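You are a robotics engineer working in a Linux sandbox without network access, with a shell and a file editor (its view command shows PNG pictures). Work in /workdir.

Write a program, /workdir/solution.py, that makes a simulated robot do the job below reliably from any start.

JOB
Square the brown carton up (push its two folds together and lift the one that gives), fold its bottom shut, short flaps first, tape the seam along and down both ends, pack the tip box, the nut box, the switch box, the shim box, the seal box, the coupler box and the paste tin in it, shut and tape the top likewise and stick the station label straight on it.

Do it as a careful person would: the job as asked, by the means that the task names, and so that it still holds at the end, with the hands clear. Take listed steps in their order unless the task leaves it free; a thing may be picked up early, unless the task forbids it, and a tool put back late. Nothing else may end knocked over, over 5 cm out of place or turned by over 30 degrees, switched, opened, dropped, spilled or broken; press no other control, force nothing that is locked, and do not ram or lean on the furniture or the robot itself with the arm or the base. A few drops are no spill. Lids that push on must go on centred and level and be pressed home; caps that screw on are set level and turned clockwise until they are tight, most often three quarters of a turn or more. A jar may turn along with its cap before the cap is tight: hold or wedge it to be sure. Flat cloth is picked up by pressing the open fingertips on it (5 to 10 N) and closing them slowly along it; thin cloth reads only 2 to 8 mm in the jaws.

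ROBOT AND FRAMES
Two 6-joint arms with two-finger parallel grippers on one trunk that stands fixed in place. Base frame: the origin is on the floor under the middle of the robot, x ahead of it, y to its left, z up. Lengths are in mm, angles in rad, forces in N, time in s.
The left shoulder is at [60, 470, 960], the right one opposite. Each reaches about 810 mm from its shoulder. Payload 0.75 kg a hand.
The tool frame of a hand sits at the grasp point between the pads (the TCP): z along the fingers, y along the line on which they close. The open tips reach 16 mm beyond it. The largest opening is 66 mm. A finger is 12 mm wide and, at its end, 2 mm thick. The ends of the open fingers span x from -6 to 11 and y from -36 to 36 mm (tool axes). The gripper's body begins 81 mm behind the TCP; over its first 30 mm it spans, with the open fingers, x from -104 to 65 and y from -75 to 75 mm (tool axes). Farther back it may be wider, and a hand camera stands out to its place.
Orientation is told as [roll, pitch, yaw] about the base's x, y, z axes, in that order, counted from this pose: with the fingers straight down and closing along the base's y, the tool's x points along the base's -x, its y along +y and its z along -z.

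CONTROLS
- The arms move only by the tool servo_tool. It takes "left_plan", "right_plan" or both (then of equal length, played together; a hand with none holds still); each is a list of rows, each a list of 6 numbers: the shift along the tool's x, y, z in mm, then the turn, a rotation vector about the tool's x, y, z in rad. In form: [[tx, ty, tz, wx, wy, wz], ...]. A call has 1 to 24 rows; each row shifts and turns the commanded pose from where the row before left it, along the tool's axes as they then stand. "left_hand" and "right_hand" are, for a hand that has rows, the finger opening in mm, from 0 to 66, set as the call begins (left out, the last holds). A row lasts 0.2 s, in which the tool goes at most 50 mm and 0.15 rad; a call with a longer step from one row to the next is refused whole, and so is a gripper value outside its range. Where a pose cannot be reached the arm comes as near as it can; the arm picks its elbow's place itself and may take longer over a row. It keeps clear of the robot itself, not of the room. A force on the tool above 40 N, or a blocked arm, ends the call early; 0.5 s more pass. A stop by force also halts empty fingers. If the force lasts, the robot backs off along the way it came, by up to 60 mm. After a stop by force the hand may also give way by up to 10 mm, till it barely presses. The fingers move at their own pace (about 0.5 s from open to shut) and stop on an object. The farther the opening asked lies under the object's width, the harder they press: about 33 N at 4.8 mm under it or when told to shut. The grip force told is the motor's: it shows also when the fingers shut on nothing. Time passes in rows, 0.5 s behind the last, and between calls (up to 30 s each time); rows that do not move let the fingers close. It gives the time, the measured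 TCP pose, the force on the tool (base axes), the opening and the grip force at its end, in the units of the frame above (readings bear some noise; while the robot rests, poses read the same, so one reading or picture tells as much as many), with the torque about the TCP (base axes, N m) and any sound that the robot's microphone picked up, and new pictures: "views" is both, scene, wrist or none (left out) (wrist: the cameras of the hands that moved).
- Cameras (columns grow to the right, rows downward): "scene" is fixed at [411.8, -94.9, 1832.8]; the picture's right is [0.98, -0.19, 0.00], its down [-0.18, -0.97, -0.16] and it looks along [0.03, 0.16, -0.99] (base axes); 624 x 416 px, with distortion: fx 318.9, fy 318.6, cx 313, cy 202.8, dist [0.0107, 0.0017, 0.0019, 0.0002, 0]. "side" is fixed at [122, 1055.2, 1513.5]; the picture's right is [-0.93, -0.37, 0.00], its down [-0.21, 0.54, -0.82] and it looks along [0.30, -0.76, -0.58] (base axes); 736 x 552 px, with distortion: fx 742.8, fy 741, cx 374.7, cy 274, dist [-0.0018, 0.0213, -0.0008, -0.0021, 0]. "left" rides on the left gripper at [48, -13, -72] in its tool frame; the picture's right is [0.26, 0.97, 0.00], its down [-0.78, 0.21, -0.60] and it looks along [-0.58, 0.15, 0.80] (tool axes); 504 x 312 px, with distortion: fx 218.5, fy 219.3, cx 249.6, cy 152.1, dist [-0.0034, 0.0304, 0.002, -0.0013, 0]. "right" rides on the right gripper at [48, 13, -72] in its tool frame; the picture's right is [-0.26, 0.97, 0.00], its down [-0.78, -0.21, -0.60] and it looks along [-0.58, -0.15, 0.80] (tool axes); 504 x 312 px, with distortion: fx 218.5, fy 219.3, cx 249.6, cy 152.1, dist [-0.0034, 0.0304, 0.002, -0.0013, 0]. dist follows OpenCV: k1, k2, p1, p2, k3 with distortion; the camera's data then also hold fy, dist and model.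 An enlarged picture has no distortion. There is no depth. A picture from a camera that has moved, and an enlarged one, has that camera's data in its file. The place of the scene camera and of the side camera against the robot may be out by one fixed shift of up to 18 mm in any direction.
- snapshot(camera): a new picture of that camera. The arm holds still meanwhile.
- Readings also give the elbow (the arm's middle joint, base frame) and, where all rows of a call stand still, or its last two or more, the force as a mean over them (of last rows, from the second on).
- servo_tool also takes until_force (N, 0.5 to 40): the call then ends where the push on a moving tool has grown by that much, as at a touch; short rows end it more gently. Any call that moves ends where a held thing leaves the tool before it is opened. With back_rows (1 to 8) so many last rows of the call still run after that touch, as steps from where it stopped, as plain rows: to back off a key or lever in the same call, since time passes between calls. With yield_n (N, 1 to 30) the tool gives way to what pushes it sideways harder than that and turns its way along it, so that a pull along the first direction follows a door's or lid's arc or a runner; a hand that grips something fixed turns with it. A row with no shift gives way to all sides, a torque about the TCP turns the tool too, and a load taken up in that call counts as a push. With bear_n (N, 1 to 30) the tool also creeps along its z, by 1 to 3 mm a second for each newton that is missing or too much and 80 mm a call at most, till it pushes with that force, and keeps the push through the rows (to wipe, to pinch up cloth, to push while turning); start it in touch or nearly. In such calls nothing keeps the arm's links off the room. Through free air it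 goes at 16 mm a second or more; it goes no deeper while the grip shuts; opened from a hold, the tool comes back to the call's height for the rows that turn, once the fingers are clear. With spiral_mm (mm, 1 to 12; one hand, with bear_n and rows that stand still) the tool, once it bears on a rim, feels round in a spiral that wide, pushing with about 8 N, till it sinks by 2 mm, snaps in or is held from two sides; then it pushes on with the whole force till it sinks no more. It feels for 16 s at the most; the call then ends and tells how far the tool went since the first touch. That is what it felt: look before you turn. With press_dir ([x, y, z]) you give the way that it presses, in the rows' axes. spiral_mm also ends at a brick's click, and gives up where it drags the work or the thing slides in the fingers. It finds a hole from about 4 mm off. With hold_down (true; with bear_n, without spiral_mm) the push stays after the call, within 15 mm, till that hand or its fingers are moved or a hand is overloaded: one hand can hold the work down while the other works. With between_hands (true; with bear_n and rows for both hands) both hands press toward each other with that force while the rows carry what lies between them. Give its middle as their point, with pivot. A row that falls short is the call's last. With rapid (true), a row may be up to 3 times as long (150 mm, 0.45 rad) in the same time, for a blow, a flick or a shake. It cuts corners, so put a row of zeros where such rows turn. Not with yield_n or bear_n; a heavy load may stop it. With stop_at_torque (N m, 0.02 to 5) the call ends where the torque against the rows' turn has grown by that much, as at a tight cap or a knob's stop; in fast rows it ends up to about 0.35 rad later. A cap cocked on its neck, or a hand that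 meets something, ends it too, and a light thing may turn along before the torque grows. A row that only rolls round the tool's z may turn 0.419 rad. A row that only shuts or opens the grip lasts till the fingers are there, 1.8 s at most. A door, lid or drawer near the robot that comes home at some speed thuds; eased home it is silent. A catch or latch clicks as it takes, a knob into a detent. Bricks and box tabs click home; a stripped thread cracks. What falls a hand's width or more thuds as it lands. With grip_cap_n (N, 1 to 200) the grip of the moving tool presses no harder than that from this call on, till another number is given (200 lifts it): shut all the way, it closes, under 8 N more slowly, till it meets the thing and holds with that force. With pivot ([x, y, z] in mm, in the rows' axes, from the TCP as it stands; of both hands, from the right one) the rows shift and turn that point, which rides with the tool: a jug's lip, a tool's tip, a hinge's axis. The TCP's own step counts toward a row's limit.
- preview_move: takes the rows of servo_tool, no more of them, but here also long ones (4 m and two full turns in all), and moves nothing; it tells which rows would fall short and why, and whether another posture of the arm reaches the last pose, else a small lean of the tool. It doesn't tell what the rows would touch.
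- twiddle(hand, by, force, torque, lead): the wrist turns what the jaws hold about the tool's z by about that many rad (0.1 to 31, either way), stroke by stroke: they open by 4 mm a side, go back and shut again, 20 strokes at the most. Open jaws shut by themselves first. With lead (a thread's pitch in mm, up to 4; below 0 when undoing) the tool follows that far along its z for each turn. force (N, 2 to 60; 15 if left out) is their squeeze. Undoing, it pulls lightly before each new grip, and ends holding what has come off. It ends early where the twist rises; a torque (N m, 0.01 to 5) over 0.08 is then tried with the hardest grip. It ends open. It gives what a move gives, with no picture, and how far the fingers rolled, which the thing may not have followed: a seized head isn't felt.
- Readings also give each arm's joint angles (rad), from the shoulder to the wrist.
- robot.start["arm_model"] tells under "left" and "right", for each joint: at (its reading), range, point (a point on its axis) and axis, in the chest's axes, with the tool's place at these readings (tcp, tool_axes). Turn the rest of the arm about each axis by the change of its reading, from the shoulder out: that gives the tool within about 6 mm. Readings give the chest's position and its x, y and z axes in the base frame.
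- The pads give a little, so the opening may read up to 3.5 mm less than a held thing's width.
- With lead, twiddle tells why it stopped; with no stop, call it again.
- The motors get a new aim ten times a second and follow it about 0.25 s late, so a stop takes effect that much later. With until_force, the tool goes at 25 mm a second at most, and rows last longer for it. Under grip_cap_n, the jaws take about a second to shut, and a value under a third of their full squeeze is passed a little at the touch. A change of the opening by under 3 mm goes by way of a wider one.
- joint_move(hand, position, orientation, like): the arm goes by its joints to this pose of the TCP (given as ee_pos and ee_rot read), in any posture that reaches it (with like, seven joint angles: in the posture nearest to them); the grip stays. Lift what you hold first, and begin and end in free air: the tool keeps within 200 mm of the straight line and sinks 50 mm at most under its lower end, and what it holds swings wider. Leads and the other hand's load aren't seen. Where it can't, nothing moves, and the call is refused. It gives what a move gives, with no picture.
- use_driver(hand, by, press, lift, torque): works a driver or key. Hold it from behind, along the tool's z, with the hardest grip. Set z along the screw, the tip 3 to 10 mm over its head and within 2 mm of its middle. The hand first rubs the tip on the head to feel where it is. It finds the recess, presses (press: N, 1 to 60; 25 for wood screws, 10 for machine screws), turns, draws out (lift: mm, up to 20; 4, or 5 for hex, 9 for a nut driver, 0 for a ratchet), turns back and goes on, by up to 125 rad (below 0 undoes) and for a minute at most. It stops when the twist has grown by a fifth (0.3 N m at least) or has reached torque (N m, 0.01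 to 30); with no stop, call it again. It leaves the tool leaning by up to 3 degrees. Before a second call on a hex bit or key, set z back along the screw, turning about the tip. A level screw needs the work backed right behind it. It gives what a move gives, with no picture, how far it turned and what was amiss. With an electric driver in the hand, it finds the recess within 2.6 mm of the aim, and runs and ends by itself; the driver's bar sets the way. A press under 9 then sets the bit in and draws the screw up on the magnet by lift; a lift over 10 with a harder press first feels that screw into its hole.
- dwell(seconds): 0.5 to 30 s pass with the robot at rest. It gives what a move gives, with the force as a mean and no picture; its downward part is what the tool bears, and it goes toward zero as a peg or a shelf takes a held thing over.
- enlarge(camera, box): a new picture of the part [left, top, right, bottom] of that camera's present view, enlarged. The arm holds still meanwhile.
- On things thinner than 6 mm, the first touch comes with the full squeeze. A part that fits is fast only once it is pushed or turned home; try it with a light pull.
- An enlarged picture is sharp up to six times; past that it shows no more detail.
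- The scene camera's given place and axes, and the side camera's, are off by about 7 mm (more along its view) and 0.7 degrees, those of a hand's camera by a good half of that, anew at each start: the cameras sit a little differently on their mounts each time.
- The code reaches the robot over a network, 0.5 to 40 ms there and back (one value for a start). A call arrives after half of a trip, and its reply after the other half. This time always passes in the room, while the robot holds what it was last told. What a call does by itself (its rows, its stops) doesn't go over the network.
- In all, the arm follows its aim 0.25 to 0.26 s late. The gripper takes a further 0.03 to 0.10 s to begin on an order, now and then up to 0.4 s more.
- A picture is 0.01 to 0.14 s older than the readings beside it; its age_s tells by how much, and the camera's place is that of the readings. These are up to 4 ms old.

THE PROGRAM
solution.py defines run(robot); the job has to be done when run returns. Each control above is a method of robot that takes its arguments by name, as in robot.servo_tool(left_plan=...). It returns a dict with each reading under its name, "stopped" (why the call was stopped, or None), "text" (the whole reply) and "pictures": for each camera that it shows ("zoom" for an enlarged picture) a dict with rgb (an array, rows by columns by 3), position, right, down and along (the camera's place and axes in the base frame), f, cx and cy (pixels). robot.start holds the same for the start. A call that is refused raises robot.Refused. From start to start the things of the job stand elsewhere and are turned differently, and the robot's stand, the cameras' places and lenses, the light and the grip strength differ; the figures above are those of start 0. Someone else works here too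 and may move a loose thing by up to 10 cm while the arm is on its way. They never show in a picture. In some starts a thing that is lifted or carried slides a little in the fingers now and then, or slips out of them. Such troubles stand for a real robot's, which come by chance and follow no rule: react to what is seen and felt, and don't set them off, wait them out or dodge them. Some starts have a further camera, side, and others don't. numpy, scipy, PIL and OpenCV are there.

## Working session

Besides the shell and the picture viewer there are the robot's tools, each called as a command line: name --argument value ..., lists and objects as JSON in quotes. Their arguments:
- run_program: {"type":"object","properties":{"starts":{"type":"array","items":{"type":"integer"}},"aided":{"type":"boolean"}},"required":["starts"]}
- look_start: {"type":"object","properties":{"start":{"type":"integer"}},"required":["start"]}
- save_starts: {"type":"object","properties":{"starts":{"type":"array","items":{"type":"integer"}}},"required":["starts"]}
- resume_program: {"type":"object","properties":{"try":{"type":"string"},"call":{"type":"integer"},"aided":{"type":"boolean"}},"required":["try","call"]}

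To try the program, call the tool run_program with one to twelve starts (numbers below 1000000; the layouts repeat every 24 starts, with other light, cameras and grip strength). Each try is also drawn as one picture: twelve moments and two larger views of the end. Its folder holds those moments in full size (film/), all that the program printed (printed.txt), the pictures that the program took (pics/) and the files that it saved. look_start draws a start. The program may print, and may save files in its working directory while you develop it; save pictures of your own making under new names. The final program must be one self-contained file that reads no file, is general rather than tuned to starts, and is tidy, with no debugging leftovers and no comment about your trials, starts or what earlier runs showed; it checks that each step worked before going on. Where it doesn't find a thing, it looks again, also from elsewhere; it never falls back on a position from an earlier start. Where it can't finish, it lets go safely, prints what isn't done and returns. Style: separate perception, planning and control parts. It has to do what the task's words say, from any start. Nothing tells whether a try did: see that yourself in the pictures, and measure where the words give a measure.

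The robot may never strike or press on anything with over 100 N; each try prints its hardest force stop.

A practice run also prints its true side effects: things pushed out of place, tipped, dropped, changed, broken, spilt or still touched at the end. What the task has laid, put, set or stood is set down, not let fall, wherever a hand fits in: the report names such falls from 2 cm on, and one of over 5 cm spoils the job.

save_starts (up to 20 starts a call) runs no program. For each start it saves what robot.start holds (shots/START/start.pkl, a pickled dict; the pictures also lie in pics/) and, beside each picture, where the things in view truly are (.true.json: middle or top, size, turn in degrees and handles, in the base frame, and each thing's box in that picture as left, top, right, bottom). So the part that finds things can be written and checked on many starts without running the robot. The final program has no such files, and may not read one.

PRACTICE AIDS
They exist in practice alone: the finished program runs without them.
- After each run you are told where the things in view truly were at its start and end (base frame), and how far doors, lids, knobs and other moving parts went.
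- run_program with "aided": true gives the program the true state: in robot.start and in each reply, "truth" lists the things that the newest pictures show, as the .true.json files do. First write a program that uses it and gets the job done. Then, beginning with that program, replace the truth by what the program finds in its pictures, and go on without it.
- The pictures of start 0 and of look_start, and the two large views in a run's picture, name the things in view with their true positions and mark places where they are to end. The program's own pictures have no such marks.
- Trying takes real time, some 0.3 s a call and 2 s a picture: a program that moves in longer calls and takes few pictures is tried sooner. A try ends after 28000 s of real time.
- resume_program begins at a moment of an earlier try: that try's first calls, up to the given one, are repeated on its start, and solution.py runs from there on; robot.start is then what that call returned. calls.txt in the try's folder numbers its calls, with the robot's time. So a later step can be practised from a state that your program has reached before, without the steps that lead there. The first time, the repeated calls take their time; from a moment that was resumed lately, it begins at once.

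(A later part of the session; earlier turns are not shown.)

```bash
cd /workdir && cat src/job.py
```

```text
# ---------------------------------------------------------------------------
# The job
# ---------------------------------------------------------------------------

PARKED = vec(-0.3, -0.5, 2.0, 0, 1.2, 0)
HANGING = vec(0.4, 0, 1.7, 0, 1.4, -2.4)     # the right arm, about, with the tape gun hanging from it
NO_PUSH = np.zeros(3)
ASKEW = dict(askew=(0, -5, 5, -9, 9))
SHARES = list(zip(np.linspace(0, 1, 9)))
ALONG_FOLD = dict(along=(0, -18, 18, -36, 36))


class Job:
    """The steps of the job, and what they know of the things."""

    def __init__(self, robot):
        self.rig = Rig(robot)
        self.left, self.right = self.rig.left, self.rig.right
        self.eyes = Eyes(self.rig)
        self.planner = Planner(self.rig.arms.values())
        self.carton, self.gun, self.label = Carton(), Gun(), Label()
        self.goods = [Good(*entry) for entry in GOODS]
        self.edge = None

    def steps(self):
        return [('finding the things', self.survey),
                ('squaring the carton up', self.square),
                ('standing it on its top', self.stand),
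                ('folding the short flaps', self.fold_short_flaps),
                ('turning it for the tape gun', self.present),
                ('folding the long flaps', self.fold_long_flaps),
                ('fetching the tape gun', self.fetch_gun),
                ('taping the bottom', self.tape),
                ('putting the gun back', self.return_gun),
                ]

    # Moving about and looking

    def travel(self, arm, joints, opening=None):
        if opening not in (None, arm.asked):
            self.rig.grip(arm, opening)
        for _ in range(3):
            route = self.planner.route(arm, joints)
            if route and all(self.rig.swing(arm, stop) for stop in route):
                return
        raise Failed(f'the {arm.name} arm has no free way')

    def park(self, *arms):
        for arm in arms:
            if np.abs(arm.joints - PARKED).max() > 0.1:
                self.travel(arm, PARKED)

    def plan(self, arm, grasp, stages, options, scenes=None, **how):
        plan = self.planner.choose(arm, grasp, stages, options, scenes or self.planner.obstacles(), **how)
        if plan.score < -0.6:
            raise Failed(f'the {arm.name} hand has no room to work')
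        return plan

    def approach(self, arm, opening, grasp, stages, options, scenes=None, **how):
        """Plans a grasp, takes the arm to its first stage and gives the chosen way."""
        plan = self.plan(arm, grasp, stages, options, scenes, opening=opening, **how)
        self.travel(arm, plan.track[0], opening)
        return plan.way

    def around(self, carton=None, pose=None):
        """The obstacles with the carton in another state or pose, or without it."""
        return self.planner.obstacles([self.carton], carton.blocks(pose) if carton else ())

    def find(self, thing, span=110, **how):
        """Finds a thing with the scene camera or, with the arms out of the way, from several sides."""
        how['taken'] = [good for good in self.goods if thing in self.goods and good is not thing
                        and good in self.planner.things]
        if self.eyes.locate(thing, span=span, **how):
            return
        self.park(self.left, self.right)
        if self.eyes.locate(thing, span=span + 120, **how):
            return
        arm = self.left if thing.state[1] > 0 else self.right
        for joints in viewpoints(arm, thing.middle + EZ * 50):
            if self.planner.route(arm, joints):
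                self.travel(arm, joints)
                if self.eyes.locate(thing, (arm.name,), span + 60, **how):
                    return
        raise Failed(f'the {thing.name} is not to be seen')

    def look(self, *cameras, flaps=(3, 3, 3, 3)):
        """Measures the open carton without moving the arms. Tells whether it was seen."""
        return self.eyes.locate(self.carton, ('scene', *cameras), spreads=(4, 0.5, 1, *flaps))

    # The steps

    def survey(self):
        self.rig.move(raised(self.left, 1100), raised(self.right, 1100))
        self.park(self.left, self.right)
        overview = self.eyes.picture('scene', vec(450, 0, TABLE), 560)
        overview.camera.grey = table_grey([overview])
        things = [self.carton, self.gun, self.label, *self.goods]
        self.planner.things = []
        for thing in things:
            self.find(thing, 130 if thing is self.carton else 220)
            self.planner.things.append(thing)
        board = Board()
        if self.eyes.locate(board, span=160):
            self.planner.things.append(board)
        pictures = [self.eyes.picture('scene', self.carton.middle, self.carton.VIEW)]
        believed = overview.camera.pose()
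        for arm in (self.left, self.right):
            for joints in viewpoints(arm, self.carton.middle):
                self.travel(arm, joints)
                pictures.append(self.eyes.picture(arm.name))
            self.park(arm)
        if not self.eyes.calibrate(self.carton, pictures):
            raise Failed('the cameras do not agree on the carton')
        correction = compose(overview.camera.pose(), inverse(believed))
        for thing in self.planner.things[1:]:
            thing.state[:2] = compose(correction, thing.pose)[0][:2]
        for thing in things[1:]:
            self.find(thing)
        self.edge = table_edge(overview)

    def fold_plans(self, carton):
        """The plans of both hands for opening the flat carton."""
        return (self.planner.choose(self.left, functools.partial(stop_fold, carton),
                                    [(0, 80, 25), (0, 1, 25), (30, 1, 30)], ALONG_FOLD, self.around(), opening=0),
                self.planner.choose(self.right, functools.partial(fork_fold, carton),
                                    [(0, -10, 110), (0, -10, -3), (15, 0), *((a, -25) for a in range(45, 136, 30))],
                                    ALONG_FOLD, self.around(), opening=62))

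    def make_room(self):
        """Slides the flat carton a little where the fingers would not fit in beside its folds."""
        carton, others = self.carton, Blocks([b for thing in self.planner.things[1:] for b in thing.blocks()])
        slides = itertools.product(range(-24, 25, 12), range(-25, 76, 25), (0, -6, 6))
        for sideways, ahead, yaw in sorted(slides, key=lambda slide: np.linalg.norm(np.multiply(slide, (1, 1, 5)))):
            goal = carton.moved(*(carton.pose[0] + carton.pose[1] @ vec(sideways, 0, ahead))[:2], carton.state[2] + yaw)
            outline = goal.pose[0] + rectangle(206, 137, 0, 30, 1)[0] @ turn(EZ, goal.state[2]).T
            if others.distance(outline).min() > 8 and min(plan.score for plan in self.fold_plans(goal)) > 0.45:
                break
        else:
            raise Failed('there is no room round the flat carton')
        if sideways or ahead or yaw:
            press = self.approach(self.right, 66, press_flat, [(carton, 50), (carton, 0), (goal, 0), (goal, 50)],
                                  dict(side=(0, -45), lean=(10, 20, 30)))
            self.find(carton)
            self.rig.go(self.right, press(carton, 0), speed=80)
            self.rig.go(self.right, [press(carton, -2), press(goal, -2)], push=-6 * EZ, speed=60)
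            self.rig.go(self.right, [press(goal, 0), press(goal, 90)], push=NO_PUSH)
            carton.state[:] = goal.state
            self.find(carton)

    def square(self):
        """Pushes the folds together, lifts the right one and bends the carton well past square, so that it stays."""
        rig, left, right, carton = self.rig, self.left, self.right, self.carton
        for _ in range(3):
            plans = self.fold_plans(carton)
            if min(plan.score for plan in plans) > 0.2:
                break
            self.make_room()
        self.travel(left, plans[0].track[0], 0)
        self.travel(right, plans[1].track[0], 62)
        stop, fork = (plan.way for plan in plans)
        self.find(carton)
        rig.move([stop(0, 80, 25), stop(0, 20, 25)], [fork(0, -10, 110), fork(0, -10, 60)])
        rig.move(stop(0, 1, 25), fork(0, -10, -7), speed=60)
        up = 1.5 + right.give[2]
        rig.go(right, fork(0, -10, up), speed=40)
        up -= right.give[2]
        rig.go(right, [fork(0, -8, up), fork(0, 2, up)], speed=40)
        line = unit((stop(0, 0, 25)[0] - fork(0, 0)[0]) * (1, 1, 0))
        rig.move(left.target, right.target, speed=40, push=dict(left=-18 * line, right=18 * line))
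        rig.go(right, fork(10, 3), speed=50)
        rig.move([left.target] * 2, [fork(20, 3), fork(30, 3)], speed=60, push=dict(left=-9 * line, right=9 * line))
        rise = ((40, 0, 25), (50, 8, 25), (60, 16, 26), (70, 24, 28), (82, 30, 30))     # angle, slide, lean
        rig.move([stop(slide, 3, lean) for _, slide, lean in rise], [fork(a, 3 - slide) for a, slide, _ in rise],
                 speed=60, push=dict(left=-5 * line, right=5 * line - 2 * EZ))
        rig.go(right, right.target, push=3.5 * line - 8 * EZ)
        rig.go(left, [stop(15, 18, 30), stop(-10, 70, 30), stop(-110, 160, 25)], push=NO_PUSH)
        rig.go(right, [fork(a, -27) for a in range(93, 136, 7)], push=line - 5 * EZ, speed=70)
        rig.pause(10)
        rig.go(right, [fork(a, -27) for a in range(135, 89, -9)], push=-5 * EZ, speed=70)
        rig.go(right, [right.target, drawn_back(right.target, 80)], push=NO_PUSH, speed=60)
        carton.state[:2] += line[:2] * 42
        carton.state[carton.SKEW] = 84
        if not self.look('left') or carton.state[carton.SKEW] < 70:
            raise Failed('the carton did not stay open')

    def carry(self, x, y, yaw, roll=0, force=5.0):
        """Takes the carton between both hands to another place: sliding it, or rolling it about its length."""
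        rig, carton = self.rig, self.carton
        if roll:
            slants = (0, 15, -15, 30, -30, 42, -42)
            grasp, opening, options = hold_wall, 56, dict(spin=(90, -90, 135, -135, 45, -45), first=slants, last=slants)
        else:
            leans = (0, 20, -20, 40, -40)
            grasp, opening, options = touch_wall, 0, dict(spin=(0, 180), out=(45, 60, 35), first=leans, last=leans)
        stages = carriage(carton, x, y, yaw, roll)
        stages = [(*stages[0], 25, 20), *stages, (*stages[-1], 25, 20)]
        scenes = [self.around(carton, stage[0]) for stage in stages]
        holds = [self.approach(arm, opening, functools.partial(grasp, side), stages, options, scenes)
                 for arm, side in ((self.left, HEAD), (self.right, TAIL))]
        self.look()
        stages = carriage(carton, x, y, yaw, roll)

        def move(*stages, squeeze=0.0, **how):
            ways = [[hold(*stage) for stage in stages] for hold in holds]
            inward = unit(ways[1][len(stages) // 2][0] - ways[0][len(stages) // 2][0]) * squeeze
            rig.move(*ways, push=dict(left=inward, right=-inward), **how)

        move((*stages[0], 14))
        move(stages[0], speed=50)
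        move(stages[0], squeeze=force)
        for first in (1, 5):
            move(*stages[first:first + 4], squeeze=force, speed=130)
        move(stages[-1], speed=50)
        move((*stages[-1], 12), (*stages[-1], 25, 20), speed=80)
        carton.state[carton.SKEW] = 90
        carton.rest_at(x, y, yaw, round((carton.state[carton.ROLL] + roll) / 90) * 90)
        if not self.look():
            raise Failed('the carton does not stand as it was set down')

    def middle(self):
        """The place and yaw at which each arm has one end of the carton before it."""
        return max(400, self.edge + 100), 35, 92

    def present(self):
        self.carry(*self.planner.bench(self.carton, self.gun, self.right, self.edge))

    def stand(self):
        self.carry(*self.middle(), 90)

    def fold_short_flaps(self, limit=135):
        """Folds both short flaps at once, so that the carton stays put, and past level, so that they stay down."""
        rig, carton = self.rig, self.carton
        angles = np.linspace(0, limit, 8)
        stages = [(0, 20), *zip(angles)]
        scenes = [self.around(carton.folded(carton.flaps[FAR], a, carton.flaps[NEAR], a)) for a, *_ in stages]
        options = dict(spin=(0, 180), out=(26, 33), near=(0, 10))
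        right = self.plan(self.right, functools.partial(push_short, carton, TAIL), stages, options, scenes, opening=0)
        left = self.plan(self.left, functools.partial(push_short, carton, HEAD), stages, options, scenes, opening=0,
                         partner=swept(self.right, right.track, 0))
        self.travel(self.left, left.track[0], 0)
        self.travel(self.right, right.track[0], 0)
        self.look()

        def move(*stages, **how):
            rig.move(*([plan.way(*stage) for stage in stages] for plan in (left, right)), **how)

        move((0, 20), *zip(angles[:4]), speed=90)
        move(*zip(angles[4:]), speed=70, push=dict(left=-3 * EZ, right=-3 * EZ))
        rig.pause(8)
        move(*zip(angles[:2:-1]), (angles[2], 10), push=dict(left=NO_PUSH, right=NO_PUSH))
        carton.flaps[[HEAD, TAIL]] = 75
        self.look(*HANDS, flaps=(3, 10, 3, 10))

    def fold_long_flaps(self):
        """Holds the short flaps down until the far flap is over them, and ends with the left hand on the seam."""
        rig, left, right, carton = self.rig, self.left, self.right, self.carton

        def scenes(*pairs):
            return [self.around(carton.folded(far, 90, near, 90)) for far, near in pairs]

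        pinch = self.approach(left, 30, functools.partial(pinch_far, carton), [(0, 55), (0,), (42,), (70,)],
                              dict(pitch=(15, 25, 5)), self.around())
        wedge = self.approach(right, 66, functools.partial(wedge_shorts, carton), [(120,), (-5,)],
                              dict(pitch=(72, 80)), self.around())
        self.look(*HANDS)
        across = carton.pose[1][:, 1]
        rig.move([pinch(0, 45), pinch(0)], [wedge(100), wedge(30)], speed=90)
        rig.go(right, wedge(-5), speed=40)
        rig.grip(left, 0)
        rig.go(left, [pinch(a) for a in (15, 30, 42)], speed=80, push=1.5 * across - EZ)
        rig.go(right, [wedge(20), wedge(120)], 40)
        rig.go(left, [pinch(55), pinch(70)], speed=80, push=-3 * EZ)
        carton.flaps[:] = 70, 88, 0, 88
        fold = self.approach(right, 0, functools.partial(push_near, carton), [(0, 25), (45,), (90,)],
                             dict(toward=(-70, -55, -85)), scenes((70, 0), (70, 45), (70, 90)))
        rig.go(right, fold(0))
        rig.move([left.target] * 3, [fold(a) for a in (15, 30, 45)], speed=70,
                 push=dict(left=2 * across - 3 * EZ, right=-1.5 * across))
        rig.move([left.target] * 3, [fold(a) for a in (60, 75, 90)], speed=70, push=dict(left=-3 * EZ, right=-8 * EZ))
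        rig.go(left, [pinch(55), pinch(40)], push=NO_PUSH)
        rig.grip(left, 30)
        rig.go(left, pinch(40, 45))
        hold = self.plan(left, functools.partial(straddle, carton), [(40, 20), (90,)], dict(pitch=(38, 48)),
                         scenes((40, 90), (90, 90)), opening=52, like=left.joints).way
        rig.go(left, [shifted(hold(40, 25), carton.pose[1][:, 0] * 70), hold(40, 15)], 52)
        carton.flaps[:] = 40, 90, 90, 90
        self.look(flaps=(6, 0, 0, 0))
        rig.go(left, [hold(a) for a in (50, 70, 90)], speed=70, push=-5 * EZ)
        rig.bear(left, 24)
        rig.go(right, [fold(90, 10), drawn_back(fold(90, 40), 80)], push=NO_PUSH)
        carton.flaps[:] = 90
        if left.pose[0][2] - hold(90)[0][2] > 8 or not self.look():
            raise Failed('the flaps are not shut')

    def gun_way(self):
        """The plan for taking the gun from above its place to the carton."""
        return self.plan(self.right, functools.partial(carry_gun, self.gun, self.carton), SHARES,
                         dict(height=(1215, 1245, 1185), swerve=(0, 50, 100)), like=HANGING)

    def fetch_gun(self):
        rig, right, gun = self.rig, self.right, self.gun
        pick = self.approach(right, 50, functools.partial(pick_gun, gun), [(70,), (35,), (0,)], ASKEW, like=HANGING)
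        self.find(gun)
        rig.go(right, [pick(35), pick(0)], speed=80)
        rig.grip(right, 0)
        right.take(gun.MASS, gun.spheres(), gun.grip)
        gun.arm = right
        self.planner.things.remove(gun)
        rig.go(right, [pick(35), pick(70)], speed=80)
        if not 12 < right.opening < 32:
            raise Failed('the tape gun is not in the hand')
        plan = self.gun_way()
        self.travel(right, plan.track[0])
        rig.go(right, [plan.way(*share) for share in SHARES], speed=120)

    def tape(self):
        """Rolls the tape up the tail, along the seam and down the head, and tears it off."""
        rig, left, right, carton = self.rig, self.left, self.right, self.carton
        ahead, end, top = carton.pose[1][:, 0], Carton.END + Gun.ROLLER, Gun.ROLLER

        def roll(*stages, speed=40, **how):
            rig.go(right, [roll_gun(carton, self.gun, *stage) for stage in stages], speed=speed, **how)

        self.eyes.measure_hold(self.gun)
        roll((-end, -55))
        roll((-end + 1, -55), push=8 * ahead, wait=2)
        roll((-end + 1, -3, 4))
        roll((-end, top + 8, 10), push=NO_PUSH)
        roll((-113, top + 8, 12), (-113, top, 12))
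        roll((-113, top - 2, 12), push=-9 * EZ, wait=2)
        roll((10, top))
        rig.go(left, [left.target, drawn_back(left.target, 60)], push=NO_PUSH)
        hold = self.approach(left, 52, functools.partial(hold_far, carton), [(35,), (0,)],
                             dict(toward=(115, 100, 130), pitch=(50, 40)))
        rig.go(left, hold(0), speed=60)
        rig.bear(left, 24)
        roll((115, top, 35))
        roll((end - 5, top, 42), push=-2 * EZ)
        roll((end, -8, 46), push=-2 * ahead)
        roll((end - 1, -9, 46), push=-8 * ahead, wait=2)
        roll((end - 1, -55, 46))
        roll((end + 15, -55, 44), push=NO_PUSH)
        roll((end + 90, -45, 20), (end + 70, 35, 10), speed=90)
        rig.go(left, [hold(0), drawn_back(hold(40), 60)], push=NO_PUSH)
        self.park(left)
        roll((-165, 35, 20), TAPING[0], speed=120)

    def return_gun(self):
        rig, right, gun = self.rig, self.right, self.gun
        way = self.gun_way().way
        rig.go(right, [way(*share) for share in SHARES[::-1]], speed=120)
        lay = self.approach(right, None, functools.partial(pick_gun, gun), [(70,), (25,)], ASKEW, like=HANGING)
        rig.go(right, lay(35), speed=80)
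        rig.go(right, lay(0), speed=30)
        right.take()
        rig.go(right, right.target, wait=2)
        rig.grip(right, 50)
        rig.go(right, [lay(35), lay(70)])
        gun.hold[:], gun.arm = gun.HOLD, None
        self.planner.things.append(gun)


def run(robot):
    job = Job(robot)
    for name, step in job.steps():
        step()
```

```bash
cd /workdir && cat dev/main.py dev/dbg.py dev/truth.py dev/drypatch.py dev/off.py; cat dry dryall dl pv; cat tmp/ed.py; cat tmp/h.py; ls dev runs | head -150
```

```text
# ---- dev harness
import io,base64,zlib,time,traceback
class _P(pickle.Pickler):
    def persistent_id(s,o):
        if isinstance(o,Spy): return 'spy'
        if isinstance(o,(type,type(unit))) and globals().get(o.__name__) is o and not o.__module__.startswith(('scipy','numpy','collections')): return o.__name__
        if isinstance(o,np.ndarray) and o.size>100000: return o.shape
def dump(job):
    b=io.BytesIO(); _P(b).dump(job); return b.getvalue()
def undump(b,spy):
    u=pickle.Unpickler(io.BytesIO(b)); u.persistent_load=lambda k: spy if k=='spy' else np.zeros(k) if isinstance(k,tuple) else globals()[k]; return u.load()
def true_state(thing,truth,T):
    if isinstance(thing,Carton):
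        k=true_carton(truth)
        if not k: return None
        c,R,a,ang,_=k; names='flbr'; e='t'
        if R[:,2]@thing.pose[1][:,2]<0: R=R*V(1,-1,-1); a=180-a; names='blfr'; e='b'
        return V(*c[:2],thing.state[2]+wrap(azimuth(R[:,0])-thing.state[2]),a,np.degrees(np.arctan2(R[2,1],R[2,2])),thing.state[5]+c[2]-thing.pose[0][2],*[ang.get(n+e,np.nan) for n in names])
    t=T.get(thing.name) or T.get('red '+thing.name)
    if not t: return None
    if isinstance(thing,Gun): return V(*(V(*t['centre'])-turn(EZ,t['yaw'])@V(-142.2,52.8,0))[:2],t['yaw'])
    return V(*t['centre'][:2],thing.state[2]+wrap(t['yaw']-thing.state[2],90)*(thing.name!='paste tin'))
def why(arm,p,grasp,stages,options,scenes,partner=None,opening=None,like=None):
    T=p.track; S=np.minimum(T-arm.LOW,arm.HIGH-T); D=np.abs(np.diff(T,axis=0)); pl=np.array([arm.pose_at(q)[0] for q in T]); R=[]
    for i,(st,B) in enumerate(zip(stages,scenes if isinstance(scenes,list) else itertools.repeat(scenes))):
        P=p.way(*st); q=arm.nearest(P,T[np.linalg.norm(pl-P[0],axis=1).argmin()]); c,r=arm_spheres(arm,q,opening); d=(B.distance(c)-r)[FINGERTIPS:-4]; k=Planner.clearance(arm,q,B,partner,opening,True)
        R.append((round(k),i,f'sph{d.argmin()+FINGERTIPS}@{c[d.argmin()+FINGERTIPS].round()}' if d.min()<=k else 'self' if Planner.clearance(arm,q,B,None,opening,True)<=k else 'other'))
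    return f'slack {S.min():.2f} q{S.argmin()%6+1}@{S.argmin()//6}/{len(T)} step {D.max():.2f} room {min(R)}'
def run(robot):
    spy=Spy(robot); DRY='DRY' in globals(); out=open('dev.txt','w'); t00=time.time()
    def log(*a):
        print(f'[{spy.n+BASE[0]} {spy.t:.0f}s]',*a,file=out,flush=True)
        if DRY: print(*a)
    globals()['log']=spy.say=log; BASE=[0]; first=0
    _adj=adjust; last={}
    def adj(*a): last['q']=_adj(*a); last['a']=a; return last['q']
    globals()['adjust']=adj; _loc=Eyes.locate
    def loc(s,thing,*a,**k):
        if DRY: return robot.locate(thing)
        before=copy.deepcopy(thing); ok=_loc(s,thing,*a,**k); tr=true_state(thing,spy.truth,spy.T); L=last['a']
        log('see',thing.name,ok,'%.2f %d'%last['q'],thing.state,'ERR',None if tr is None else thing.state-tr)
        open(f'see{spy.n+BASE[0]:03d}.pkl','wb').write(dump((before,a,k,tr,[(p.camera,p.joints,p.spheres,p.call) for p in L[1]]))); return ok
    _mh=Eyes.measure_hold
    def mh(s,gun):
        if DRY: return True
        h0=gun.hold.copy(); ok=_mh(s,gun); h=compose(inverse(true_gun(spy.T['red tape gun'],gun.arm.pose)),gun.arm.pose)
        log('hold',ok,'%.2f %d'%last['q'],gun.hold,'true',h[0]+h[1][:,2]*16,'%.1f'%np.degrees(np.arcsin(-h[1][2,2])),'roller err',compose(h,inverse(gun.grip))[0])
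        open(f'hold{spy.n+BASE[0]:03d}.pkl','wb').write(dump((gun,h0,h,[(p.camera,p.joints,p.spheres,p.call) for p in last['a'][1]]))); return ok
    Eyes.measure_hold=mh
    Eyes.locate=loc; _pic=Eyes.picture
    def pic(s,*a): p=_pic(s,*a); p.call=DRY or dict(png=cv2.imencode('.png',p.rgb.astype('u1'))[1].tobytes(),f=p.focal[0],fy=p.focal[1],cx=p.centre[0],cy=p.centre[1],dist=p.distortion); return p
    Eyes.picture=pic; _ch=Planner.choose
    def ch(s,arm,*a,**k):
        t=time.process_time(); p=_ch(s,arm,*a,**k); log('plan',arm.name,'%.2f'%p.score,p.way and (p.way.func.__name__,p.way.keywords,p.track[0]),'%.1fs'%(time.process_time()-t),p.way and why(arm,p,*a,**k)); return p
    Planner.choose=ch; _go=Rig.move
    def mv(s,left=None,right=None,*a,**k):
        try: _go(s,left,right,*a,**k)
        finally:
            if not DRY and 'onmove' in globals(): onmove(job,spy,left,right)
            if not DRY: log('  mv',*[f'{A.name[0]} {A.tip.round()} give {A.give.round()} F {A.force.round()} g{A.opening:.0f}' for A,p in((s.left,left),(s.right,right)) if p is not None],'C',np.round(true_state(job.carton,spy.truth,spy.T) if true_carton(spy.truth) else 0))
            if not DRY and s.right.load>0.4 and right is not None and true_carton(spy.truth) and any('gun' in t['name'] for t in spy.truth):
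                G=true_gun(spy.T['red tape gun'],s.right.pose); h=compose(inverse(G),s.right.pose); log('     ',gunrep(G,*true_carton(spy.truth)[:2]),'hold',h[0]+h[1][:,2]*16,'%.1f'%np.degrees(np.arcsin(-h[1][2,2])),'Fw %.1f'%waist(s.right))
    Rig.move=mv; _sw=Rig.swing
    def sw(s,arm,q,*a):
        q0=arm.joints; ok=_sw(s,arm,q,*a)
        if a or not ok: log('  swing',arm.name,q0.round(2).tolist(),q.round(2).tolist(),a,ok)
        return ok
    Rig.swing=sw; _ca=Job.carry
    def ca(s,*a,**k): log('carry',np.round(a),k); return _ca(s,*a,**k)
    Job.carry=ca
    if STATES:
        f=spy.snapshot(camera='scene')['pictures']['scene']['position']; key=min(STATES,key=lambda k:np.abs(V(*k)-f).sum())
        first,BASE[0],b=STATES[key]; job=undump(zlib.decompress(base64.b64decode(b)),spy); job.rig.note(spy.start)
        for A in (job.left,job.right): A.__dict__={**Arm(A.name).__dict__,**A.__dict__}
        job.planner.__dict__={**Planner([]).__dict__,**job.planner.__dict__}
        job.gun.__dict__={**Gun().__dict__,**job.gun.__dict__}
        if 'upgrade' in globals(): upgrade(job)
    else: job=Job(spy)
    if DRY: robot.attach(job,globals())
    try:
        for i,(name,step) in list(enumerate(job.steps()))[first:LAST]:
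            if 'experiment' in globals() and STATES: experiment(job,spy); break
            log('STEP',i,name); job.attempt(step) if hasattr(job,'attempt') and RETRY else step()
            if not DRY:
                if 'after' in globals(): after(name,job,spy)
                spy.dwell(seconds=0.5); pickle.dump((tuple(map(float,job.eyes.cameras['scene'].mount[0])),i+1,spy.n+BASE[0],dump(job)),open(f'state{i+1}.pkl','wb'))
                if i==0: [log('cal',a.name,np.degrees(a.zero),a.base,job.eyes.cameras[a.name].error*V(1,1,1,57,57,57),job.edge) for a in (job.left,job.right)]
        print('OK t=%.0f real=%.0f'%(spy.t,time.time()-t00))
    except Exception as e:
        log(traceback.format_exc()); print('FAIL',i,name,repr(e)[:150],'line',[f'{f.name}:{f.lineno}' for f in traceback.extract_tb(e.__traceback__)][1:4],'call',spy.n+BASE[0])
    if not DRY:
        for cam in ('side','scene'):
            try: spy.zoom(job.carton.pose[0],260,cam)
            except Exception: pass
        spy.save()
import pickle
from scipy.optimize import least_squares
np.set_printoptions(precision=1,suppress=True,linewidth=200)
V=vec; Rot=Rotation; rot=turn; tip=tip_at
class Spy:
    "wraps the robot: keeps truth and a log"
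    def __init__(s,robot):
        s.r=robot; s.Refused=robot.Refused; s.log=[]; s.T={}; s.truth=[]; s.cams={}; s.n=0; s.t=0; s.say=print
        s.start=robot.start if 't' in robot.start else s.dwell(seconds=0.5)
        s.take(s.start)
    def take(s,res):
        s.t=res.get('t',s.t)
        if res.get('truth'): s.truth=res['truth']
        for t in res.get('truth',[]): s.T[t['name'].replace('brown carton ','')]=t
        s.log.append({k:v for k,v in res.items() if k!='pictures'})
        x=[l for l in res['text'].split('\n') if l and not l.startswith(('left_','right_','chest','t:','left joints','right joints','stops so'))]
        if x and 't' in res and len(s.log)>1: s.say('  !!',str(x)[:300])
        return res
    def __getattr__(s,k):
        if k.startswith('_'): raise AttributeError(k)
        def f(**a): s.n+=1; return s.take(getattr(s.r,k)(**a))
        return f
    def save(s): pickle.dump(s.log,open('log.pkl','wb'))
    def zoom(s,c,rad,cam='side'):
        if cam not in s.cams: s.cams[cam]=s.r.start.get('pictures',{}).get(cam) or s.snapshot(camera=cam)['pictures'][cam]
        p=s.cams[cam]
        d=np.array(c)-p['position']; z=d@p['along']; u=p['f']*(d@p['right'])/z+p['cx']; v=p['f']*(d@p['down'])/z+p['cy']; r=p['f']*rad/z
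        H,W=p['rgb'].shape[:2]
        return s.enlarge(camera=cam,box=[int(max(0,u-r*W/H)),int(max(0,v-r)),int(min(W,u+r*W/H)),int(min(H,v+r))])
    def carton(s,show=True):
        c,R,a,ang,res=true_carton(s.truth)
        if show: print('     C',c,'u az %.1f el %.1f'%(azimuth(R[:,0]),np.degrees(np.arcsin(R[2,0]))),'w',(R[:,2]*100).round(),'a',a,' '.join(f'{k}={v:.0f}' for k,v in sorted(ang.items())))
        return c,R,(90 if "DRY" in globals() else a),ang
def show(rig,*hs):
    for h in hs:
        a=rig.arms[{'l':'left','r':'right'}[h]]; print(f'#{rig.robot.n}',h,'tip',a.tip,'give',a.give,'F',a.force,'g',a.opening)
def jump(rig,arm,pose,then=(),branch=None):
    best=[]
    for k,q in enumerate(arm.postures(pose)):
        Q=arm.trace(q,list(then))
        if Q is not None and branch in(None,k) and arm.slack(Q)>0: best.append((min(0.2,arm.slack(Q))-0.005*np.abs(q-arm.joints).sum(),q))
    rig.swing(arm,max(best,key=lambda b:b[0])[1])
def begin(robot):
    s=Spy(robot); r=Rig(s)
    for a in (r.left,r.right): r.swing(a,a.joints)
    return s,r,r.left,r.right
def look(s):
    s.snapshot(camera='scene'); return s.carton()
def given(s,c,R,a):
    return (V(*c),np.array(R,float).T,a,{}) if 'DRY' in globals() else look(s)
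def upright(c,R,a):
    "frames of the four walls of a standing carton: name -> (hinge middle of the upper flap, outward normal)"
    return {n[0]:(c+R@(m+o*1.75)+EZ*(50.5 if n in('front','back') else 47),R@o) for n,(m,d,o) in wall_frames(a).items()}
def onflap(F,f,rho,off=0):
    h,o=F; return h+(EZ*cosd(f)-o*sind(f))*rho+(o*cosd(f)+EZ*sind(f))*(1.75+off)
def high(arm,pose,z=1090):
    w=pose[0]-pose[1][:,2]*200+EZ*(z-pose[0][2])-arm.shoulder; d=np.hypot(*w[:2]); m=min(d,np.sqrt(560**2-w[2]**2))
    return shifted(pose,V(*(w[:2]*(m/d-1)),z-pose[0][2]))
def via(r,arm,poses,z=1090,opening=None):
    r.go(arm,high(arm,arm.target,z)); h=high(arm,poses[0],z); jump(r,arm,h,poses); r.go(arm,poses[0],opening)
def hold(C,a,k,pitch,off=0,w=-10):
    n=V(k*sind(a),k*cosd(a),0); t=V(0,0,k); z=-n; R=np.column_stack([np.cross(t,z),t,z])
    if R[1,0]>0: R=R@turn(EZ,180)
    return compose(C,tip(V(k*120,0,w)+n*(3.5+off+5.5*sind(abs(pitch))),R@turn(EY,pitch)))
def gunpose(s):
    t=s.T.get('red tape gun',dict(centre=[431,-288,769],yaw=5)); R=turn(EZ,t['yaw']); return V(*t['centre'])-R@V(-142.2,52.8,0),R
GRIP=Gun().grip
def gunat(c,u,x,z,tilt):
    "roller centre x along the seam from the middle, z above the top face"
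    X=-EZ*cosd(tilt)-u*sind(tilt); Z=np.cross(EZ,u); return c+u*x+EZ*(52.25+z),np.column_stack([X,np.cross(Z,X),Z])
def true_gun(t,hand):
    "true gun pose from its truth entry and the hand's pose"
    G=compose(hand,inverse(GRIP))
    if not t or 'DRY' in globals(): return G
    d=V(*t['handles'][0])-V(*t['centre'])
    def f(w):
        R=rot_exp(w)@G[1]
        return [*(R@V(-92.8,-18.3,0)-d)/0.4,(np.degrees(np.arccos(R[2,2]))-t['tilt'])/0.3,R[:,0]@heading(t['yaw']+90)*200,*(R[:,1]-G[1][:,1])*40]
    R=rot_exp(least_squares(f,[.001,0,0]).x)@G[1]
    return V(*t['centre'])-R@V(-142.2,52.8,0),R
def gunrep(G,k,K):
    u=K[:,0]*np.sign(-K[:,0]@G[1][:,1]); B=np.column_stack([u,np.cross(EZ,u),EZ]); p=(G[0]-k)@B-V(0,0,52.25); M=B.T@G[1]
    return 'roller %s tilt %.0f cant %.1f skew %.1f'%(p,np.degrees(np.arctan2(-M[0,0],-M[2,0])),np.degrees(M[2,2]),np.degrees(M[0,2]))
def waist(arm):
    q=arm.nearest(arm.command,arm.joints); p=arm.pose[0]+arm.pose[1]@arm.contact-arm.shoulder
    return np.degrees(q[0]-arm.joints[0])/0.8/np.hypot(*p[:2])*1000
from scipy.optimize import least_squares
SIDES=('front','left','back','right')
def wall_frames(a):
    c,s=85*cosd(a),85*sind(a)
    K=[V(-120+c,-s,0),V(120+c,-s,0),V(120-c,s,0),V(-120-c,s,0)]
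    return {n:((K[i]+K[(i+1)%4])/2,unit(K[(i+1)%4]-K[i]),np.cross(unit(K[(i+1)%4]-K[i]),EZ)) for i,n in enumerate(SIDES)}
def true_carton(truth):
    T={t['name'].replace('brown carton ',''):t for t in truth}
    a=[T[n]['now'] if n!='back wall' else 180-T[n]['now'] for n in T if n.endswith('wall')]
    a=a[0] if a else 90
    F=wall_frames(a); A=[];B=[]; ang={}
    for n,t in T.items():
        w=n.split()
        if n=='brown carton': A.append(F['front'][0]+F['front'][2]*1.75); B.append(t['centre'])
        elif n=='inside': A.append(F['front'][0]+V(0,85,-45)); B.append(t['top'])
        elif n.endswith('wall'): A.append(F[w[0]][0]+F[w[0]][2]*1.75); B.append(t['centre'])
        elif n.endswith('flap'):
            m,d,o=F[w[0]]; sg=1 if w[1]=='top' else -1
            p=m+o*1.75+EZ*sg*(50.5 if w[0] in('front','back') else 47)
            A+=[p,p+43*(EZ*sg*cosd(t['now'])-o*sind(t['now']))]; B+=[t['pivot'],t['centre']]; ang[w[0][0]+w[1][0]]=t['now']
    if len(A)<3: return None
    A=np.array(A);B=np.array(B,float)
    R,res=Rot.align_vectors(B-B.mean(0),A-A.mean(0)); R=R.as_matrix()
    return B.mean(0)-R@A.mean(0),R,a,ang,res/np.sqrt(len(A))
def carton(r,show=True):
    c,R,a,ang,res=true_carton(r.log[-1]['truth'])
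    if show: print('     C',c,'u az %.1f el %.1f'%(np.degrees(np.arctan2(R[1,0],R[0,0])),np.degrees(np.arcsin(R[2,0]))),'w',(R[:,2]*100).round(),'a',a,' '.join(f'{k}={v:.0f}' for k,v in sorted(ang.items())),'res %.1f'%res)
    return c,R,a,ang
STARTS={318.9: 0, 564.1: 10, 413.1: 2, 502.1: 3, 326.1: 4, 520.6: 5, 453.8: 6, 399.3: 7, 301.1: 9, 410.4: 11, 374.4: 12, 407.0: 13, 374.3: 14, 385.6: 15, 412.4: 16, 376.3: 17, 405.4: 18, 389.0: 19, 457.0: 20, 375.4: 21, 370.6: 22, 393.2: 23}
def which(robot): return STARTS.get(round(float(robot.start['pictures']['scene']['f']),1))
_g=Rig.grip
def _grip(s,arm,opening,**k):
    _g(s,arm,opening,**k)
    if opening==0 and arm.name=='right': s.robot.r.A['right'].opening=arm.opening=22
Rig.grip=_grip
def _bear(s,arm,force,*a,**k): s.go(arm,arm.target,push=force); return np.zeros(3)
Rig.bear=_bear
# offline helpers
import json,glob,time,sys,os
exec(''.join(open(f).read() for f in('src/geo.py','src/ctl.py','src/things.py','src/see.py','src/plan.py','src/job.py','dev/dbg.py','dev/truth.py') if os.path.exists(f)))
def load(f):
    p=json.load(open(f+'.json')); p['rgb']=cv2.imread(f+'.png')[:,:,::-1].copy(); return p
def draw(pic,things,im=None,s=1):
    im=cv2.resize(pic.rgb[...,::-1].astype('u1'),None,fx=s,fy=s) if im is None else im
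    for t in things:
        B=Blocks(t.blocks())
        for m in t.marks(pic.eye):
            X=B.world(*m[:2])
            for p,h in zip(pic.project(X),pic.hidden(X)): cv2.circle(im,tuple(np.rint((p+.5)*s-.5).astype(int).tolist()),1 if s>1 else 0,(255,0,255) if h else (0,255,0) if m.colour!='shade' else (255,255,0),-1)
    return im
def mont(ims,cols=3,W=1500):
    h=max(i.shape[0] for i in ims); w=max(i.shape[1] for i in ims); M=np.zeros((-(-len(ims)//cols)*h,cols*w,3),'u1')
    for k,i in enumerate(ims): M[k//cols*h:k//cols*h+i.shape[0],k%cols*w:k%cols*w+i.shape[1]]=i
    if M.shape[1]>W: M=cv2.resize(M,None,fx=W/M.shape[1],fy=W/M.shape[1],interpolation=cv2.INTER_AREA)
    cv2.imwrite('tmp/a.png',M)
import io
def undump(f):
    u=pickle.Unpickler(open(f,'rb')); u.persistent_load=lambda k: None if k=='spy' else np.zeros(k) if isinstance(k,tuple) else globals()[k]; return u.load()
def pics_of(entries):
    out=[]
    for cam,j,sp,d in entries:
        if 'png' in d: d['rgb']=cv2.imdecode(np.frombuffer(d['png'],'u1'),1)
        p=Picture(cam,d); p.joints,p.spheres=j,sp; out.append(p)
    return out
if os.path.exists('tmp/a.png'): os.remove('tmp/a.png')
#!/usr/bin/env python3
# kinematic dry run of solution.py with perfect perception: dry start [v]
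import sys,pickle,json,numpy as np,os,io,builtins
G={'DRY':True,'__name__':'sol'}; exec(compile(open('solution.py').read(),'solution.py','exec'),G); globals().update({k:G[k] for k in('Arm','Rotation','TOOL_DOWN','rot_exp')})
arg=sys.argv[1]; LAY=pickle.load(open('tmp/layouts.pkl','rb'))[min(int(arg),12)]
st=pickle.load(open(f'shots/{arg}/start.pkl','rb')); os.chdir('tmp')
class Fake:
    class Refused(Exception): pass
    def __init__(s):
        s.start=st; s.A={h:Arm(h) for h in('left','right')}; s.t=0; s.seen=set()
        for a in s.A.values(): a.read(st)
    def attach(s,job,G):
        s.job=job; G['Eyes'].calibrate=lambda *a:True; G['table_edge']=lambda p:LAY['edge']
        if os.path.exists('../dev/drypatch.py'): exec(open('../dev/drypatch.py').read(),G)
    def locate(s,t):
        if t.name not in s.seen: t.state[:3]=LAY[t.name][:3]; s.seen.add(t.name)
        return True
    def rep(s):
        r=dict(st,text='',stopped=None,t=s.t,heard='rip snap')
        for h,a in s.A.items():
            p,R=a.chain(a.joints)[2:4]; r.update({h+'_joint angles':np.insert(a.joints,2,0),h+'_ee_pos':p,h+'_ee_rot':Rotation.from_matrix(R@TOOL_DOWN).as_euler('xyz'),h+'_grip_width':a.opening})
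        return r
    def joint_move(s,hand,like,**k): q=np.delete(like,2); s.t+=1+np.abs(q-s.A[hand].joints).max(); s.A[hand].joints=q; return s.rep()
    def servo_tool(s,**k):
        for h,a in s.A.items():
            a.opening=k.get(h+'_hand',a.opening); p,R=a.chain(a.joints)[2:4]
            for row in k.get(h+'_plan',[]):
                p,R=p+R@row[:3],R@rot_exp(row[3:]); q=a.nearest((p,R),a.joints)
                if q is None or a.slack(q)<-0.06: raise Exception(f'limit {h} {p} {q}')
                if np.abs(q-a.joints).max()>0.6: print('FAST JOINT',h,p,q-a.joints)
                a.joints=q; n=len(k[h+'_plan'])
        s.t+=0.5+0.2*n; return s.rep()
    def dwell(s,**k): return s.rep()
    def snapshot(s,**k): return s.rep()
    def enlarge(s,**k): return dict(text='',pictures={'zoom':st['pictures'][k['camera']]})
f=Fake(); G['print']=lambda *a,**k:(None if 'file' in k else print(*a) if len(sys.argv)>2 or a[0][:2] in('OK','FA') else print(a[1][0]+a[2],end=' ') if a[0]=='plan' else None); print(arg,end=': '); G['run'](f)
#!/bin/bash
printf '%s\n' ${@:-0 1 2 3 4 5 6 7 8 9 10 11 13} | OMP_NUM_THREADS=1 OPENBLAS_NUM_THREADS=1 xargs -P2 -I{} sh -c './dry {} 2>&1 | cut -c1-600' | sort -n
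#!/bin/bash
# dl run from to : dev log between two call numbers
awk -F'[][ ]' -v a=${2:-0} -v b=${3:-9999} '/^\[/{n=$2} n>=a&&n<=b' runs/$1/dev.txt | sed 's/  */ /g; s/\. / /g; s/\.\]/]/g; s/\[ /[/g; s/ \]/]/g; s/nan/_/g; s/-0\b/0/g; s/array//' | cut -c1-${4:-210}
#!/usr/bin/env python3
# pv run cols n1 n2 ... : montage of a run's pictures
import sys,glob,cv2,numpy as np
r,c,*ns=sys.argv[1:]; c=int(c); W=1440//c; H=W*2//3
ims=[cv2.imread(f) for n in ns for f in sorted(glob.glob(f'runs/{r}*/pics/{n}*.png'))]
M=np.zeros((-(-len(ims)//c)*H,c*W,3),'u1')
for k,i in enumerate(ims):
    s=min(W/i.shape[1],H/i.shape[0]); i=cv2.resize(i,(int(i.shape[1]*s),int(i.shape[0]*s)),interpolation=cv2.INTER_AREA); M[k//c*H:k//c*H+i.shape[0],k%c*W:k%c*W+i.shape[1]]=i
cv2.imwrite('tmp/a.png',M)
def sub(f,old,new,n=1):
    p=f if '/' in f else f'src/{f}.py'; s=open(p).read(); assert s.count(old)>=1,(f,old[:60]); assert n==0 or s.count(old)==n,(f,old[:60],s.count(old)); open(p,'w').write(s.replace(old,new))
def between(f,a,b,new):
    p=f if '/' in f else f'src/{f}.py'; s=open(p).read(); i=s.index(a); j=s.index(b,i) if b else len(s); open(p,'w').write(s[:i]+new+s[j:])
def add(f,new):
    p=f'src/{f}.py'; s=open(p).read().rstrip('\n'); open(p,'w').write(s+'\n\n\n'+new.strip('\n')+'\n\n\n')
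exec(open('dev/off.py').read())
gun,h0,h,E=undump(glob.glob('runs/049_start13/hold*.pkl')[0]); P=pics_of([(*e[:3],load('runs/049_start13/pics/'+f)) for e,f in zip(E,('241_zoom','242_zoom','243_right'))])
for sel in ([0],[1],[2],[0,1],[0,1,2]):
    gun.hold[:]=h0; print(sel,adjust(gun,[P[i] for i in sel],[(gun.hold,(8,2,3,5,1))],(30,20,12,6,4,3)),gun.hold,compose(h,inverse(gun.grip))[0])
gun.hold[:]=-180.8,33,-1.3,37.6,0
mont([draw(p,[gun],s=2) for p in P]+[cv2.resize(np.dstack([p.layer('red')*255]*3).astype('u1'),None,fx=2,fy=2) for p in P])
dev:
dbg.py
drypatch.py
e1.py
e10.py
e11.py
e12.py
e13.py
e14.py
e15.py
e16.py
e17.py
e18.py
e19.py
e2.py
e20.py
e21.py
e22.py
e23.py
e24.py
e25.py
e26.py
e27.py
e3.py
e4.py
e5.py
e6.py
e7.py
e8.py
e9.py
h1.py
kin.py
lib0.py
main.py
off.py
rob.py
truth.py

runs:
003_start1
004_start1
005_start1
006_start12
007_start12
008_start12
009_start12
010_start12
011_start12
012_start12
013_start12
014_start12
015_start12
016_start12
016_start13
016_start14
017_start12
017_start7
017_start8
018_start12
018_start13
019_start12
019_start13
019_start16
019_start17
020_start13
021_start12
021_start13
022_start12
022_start13
023_start13
024_start13
025_start13
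026_start13
027_start13
028_start13
029_start13
030_start13
031_start13
032_start13
033_start13
034_start13
035_start13
036_start13
037_start13
038_start13
039_start13
040_start13
041_start13
042_start13
043_start0
043_start1
043_start10
043_start11
043_start2
043_start3
043_start4
043_start5
043_start6
043_start7
043_start8
043_start9
044_start0
044_start13
044_start5
044_start6
044_start7
044_start8
045_start13
046_start13
047_start13
048_start13
049_start13
```

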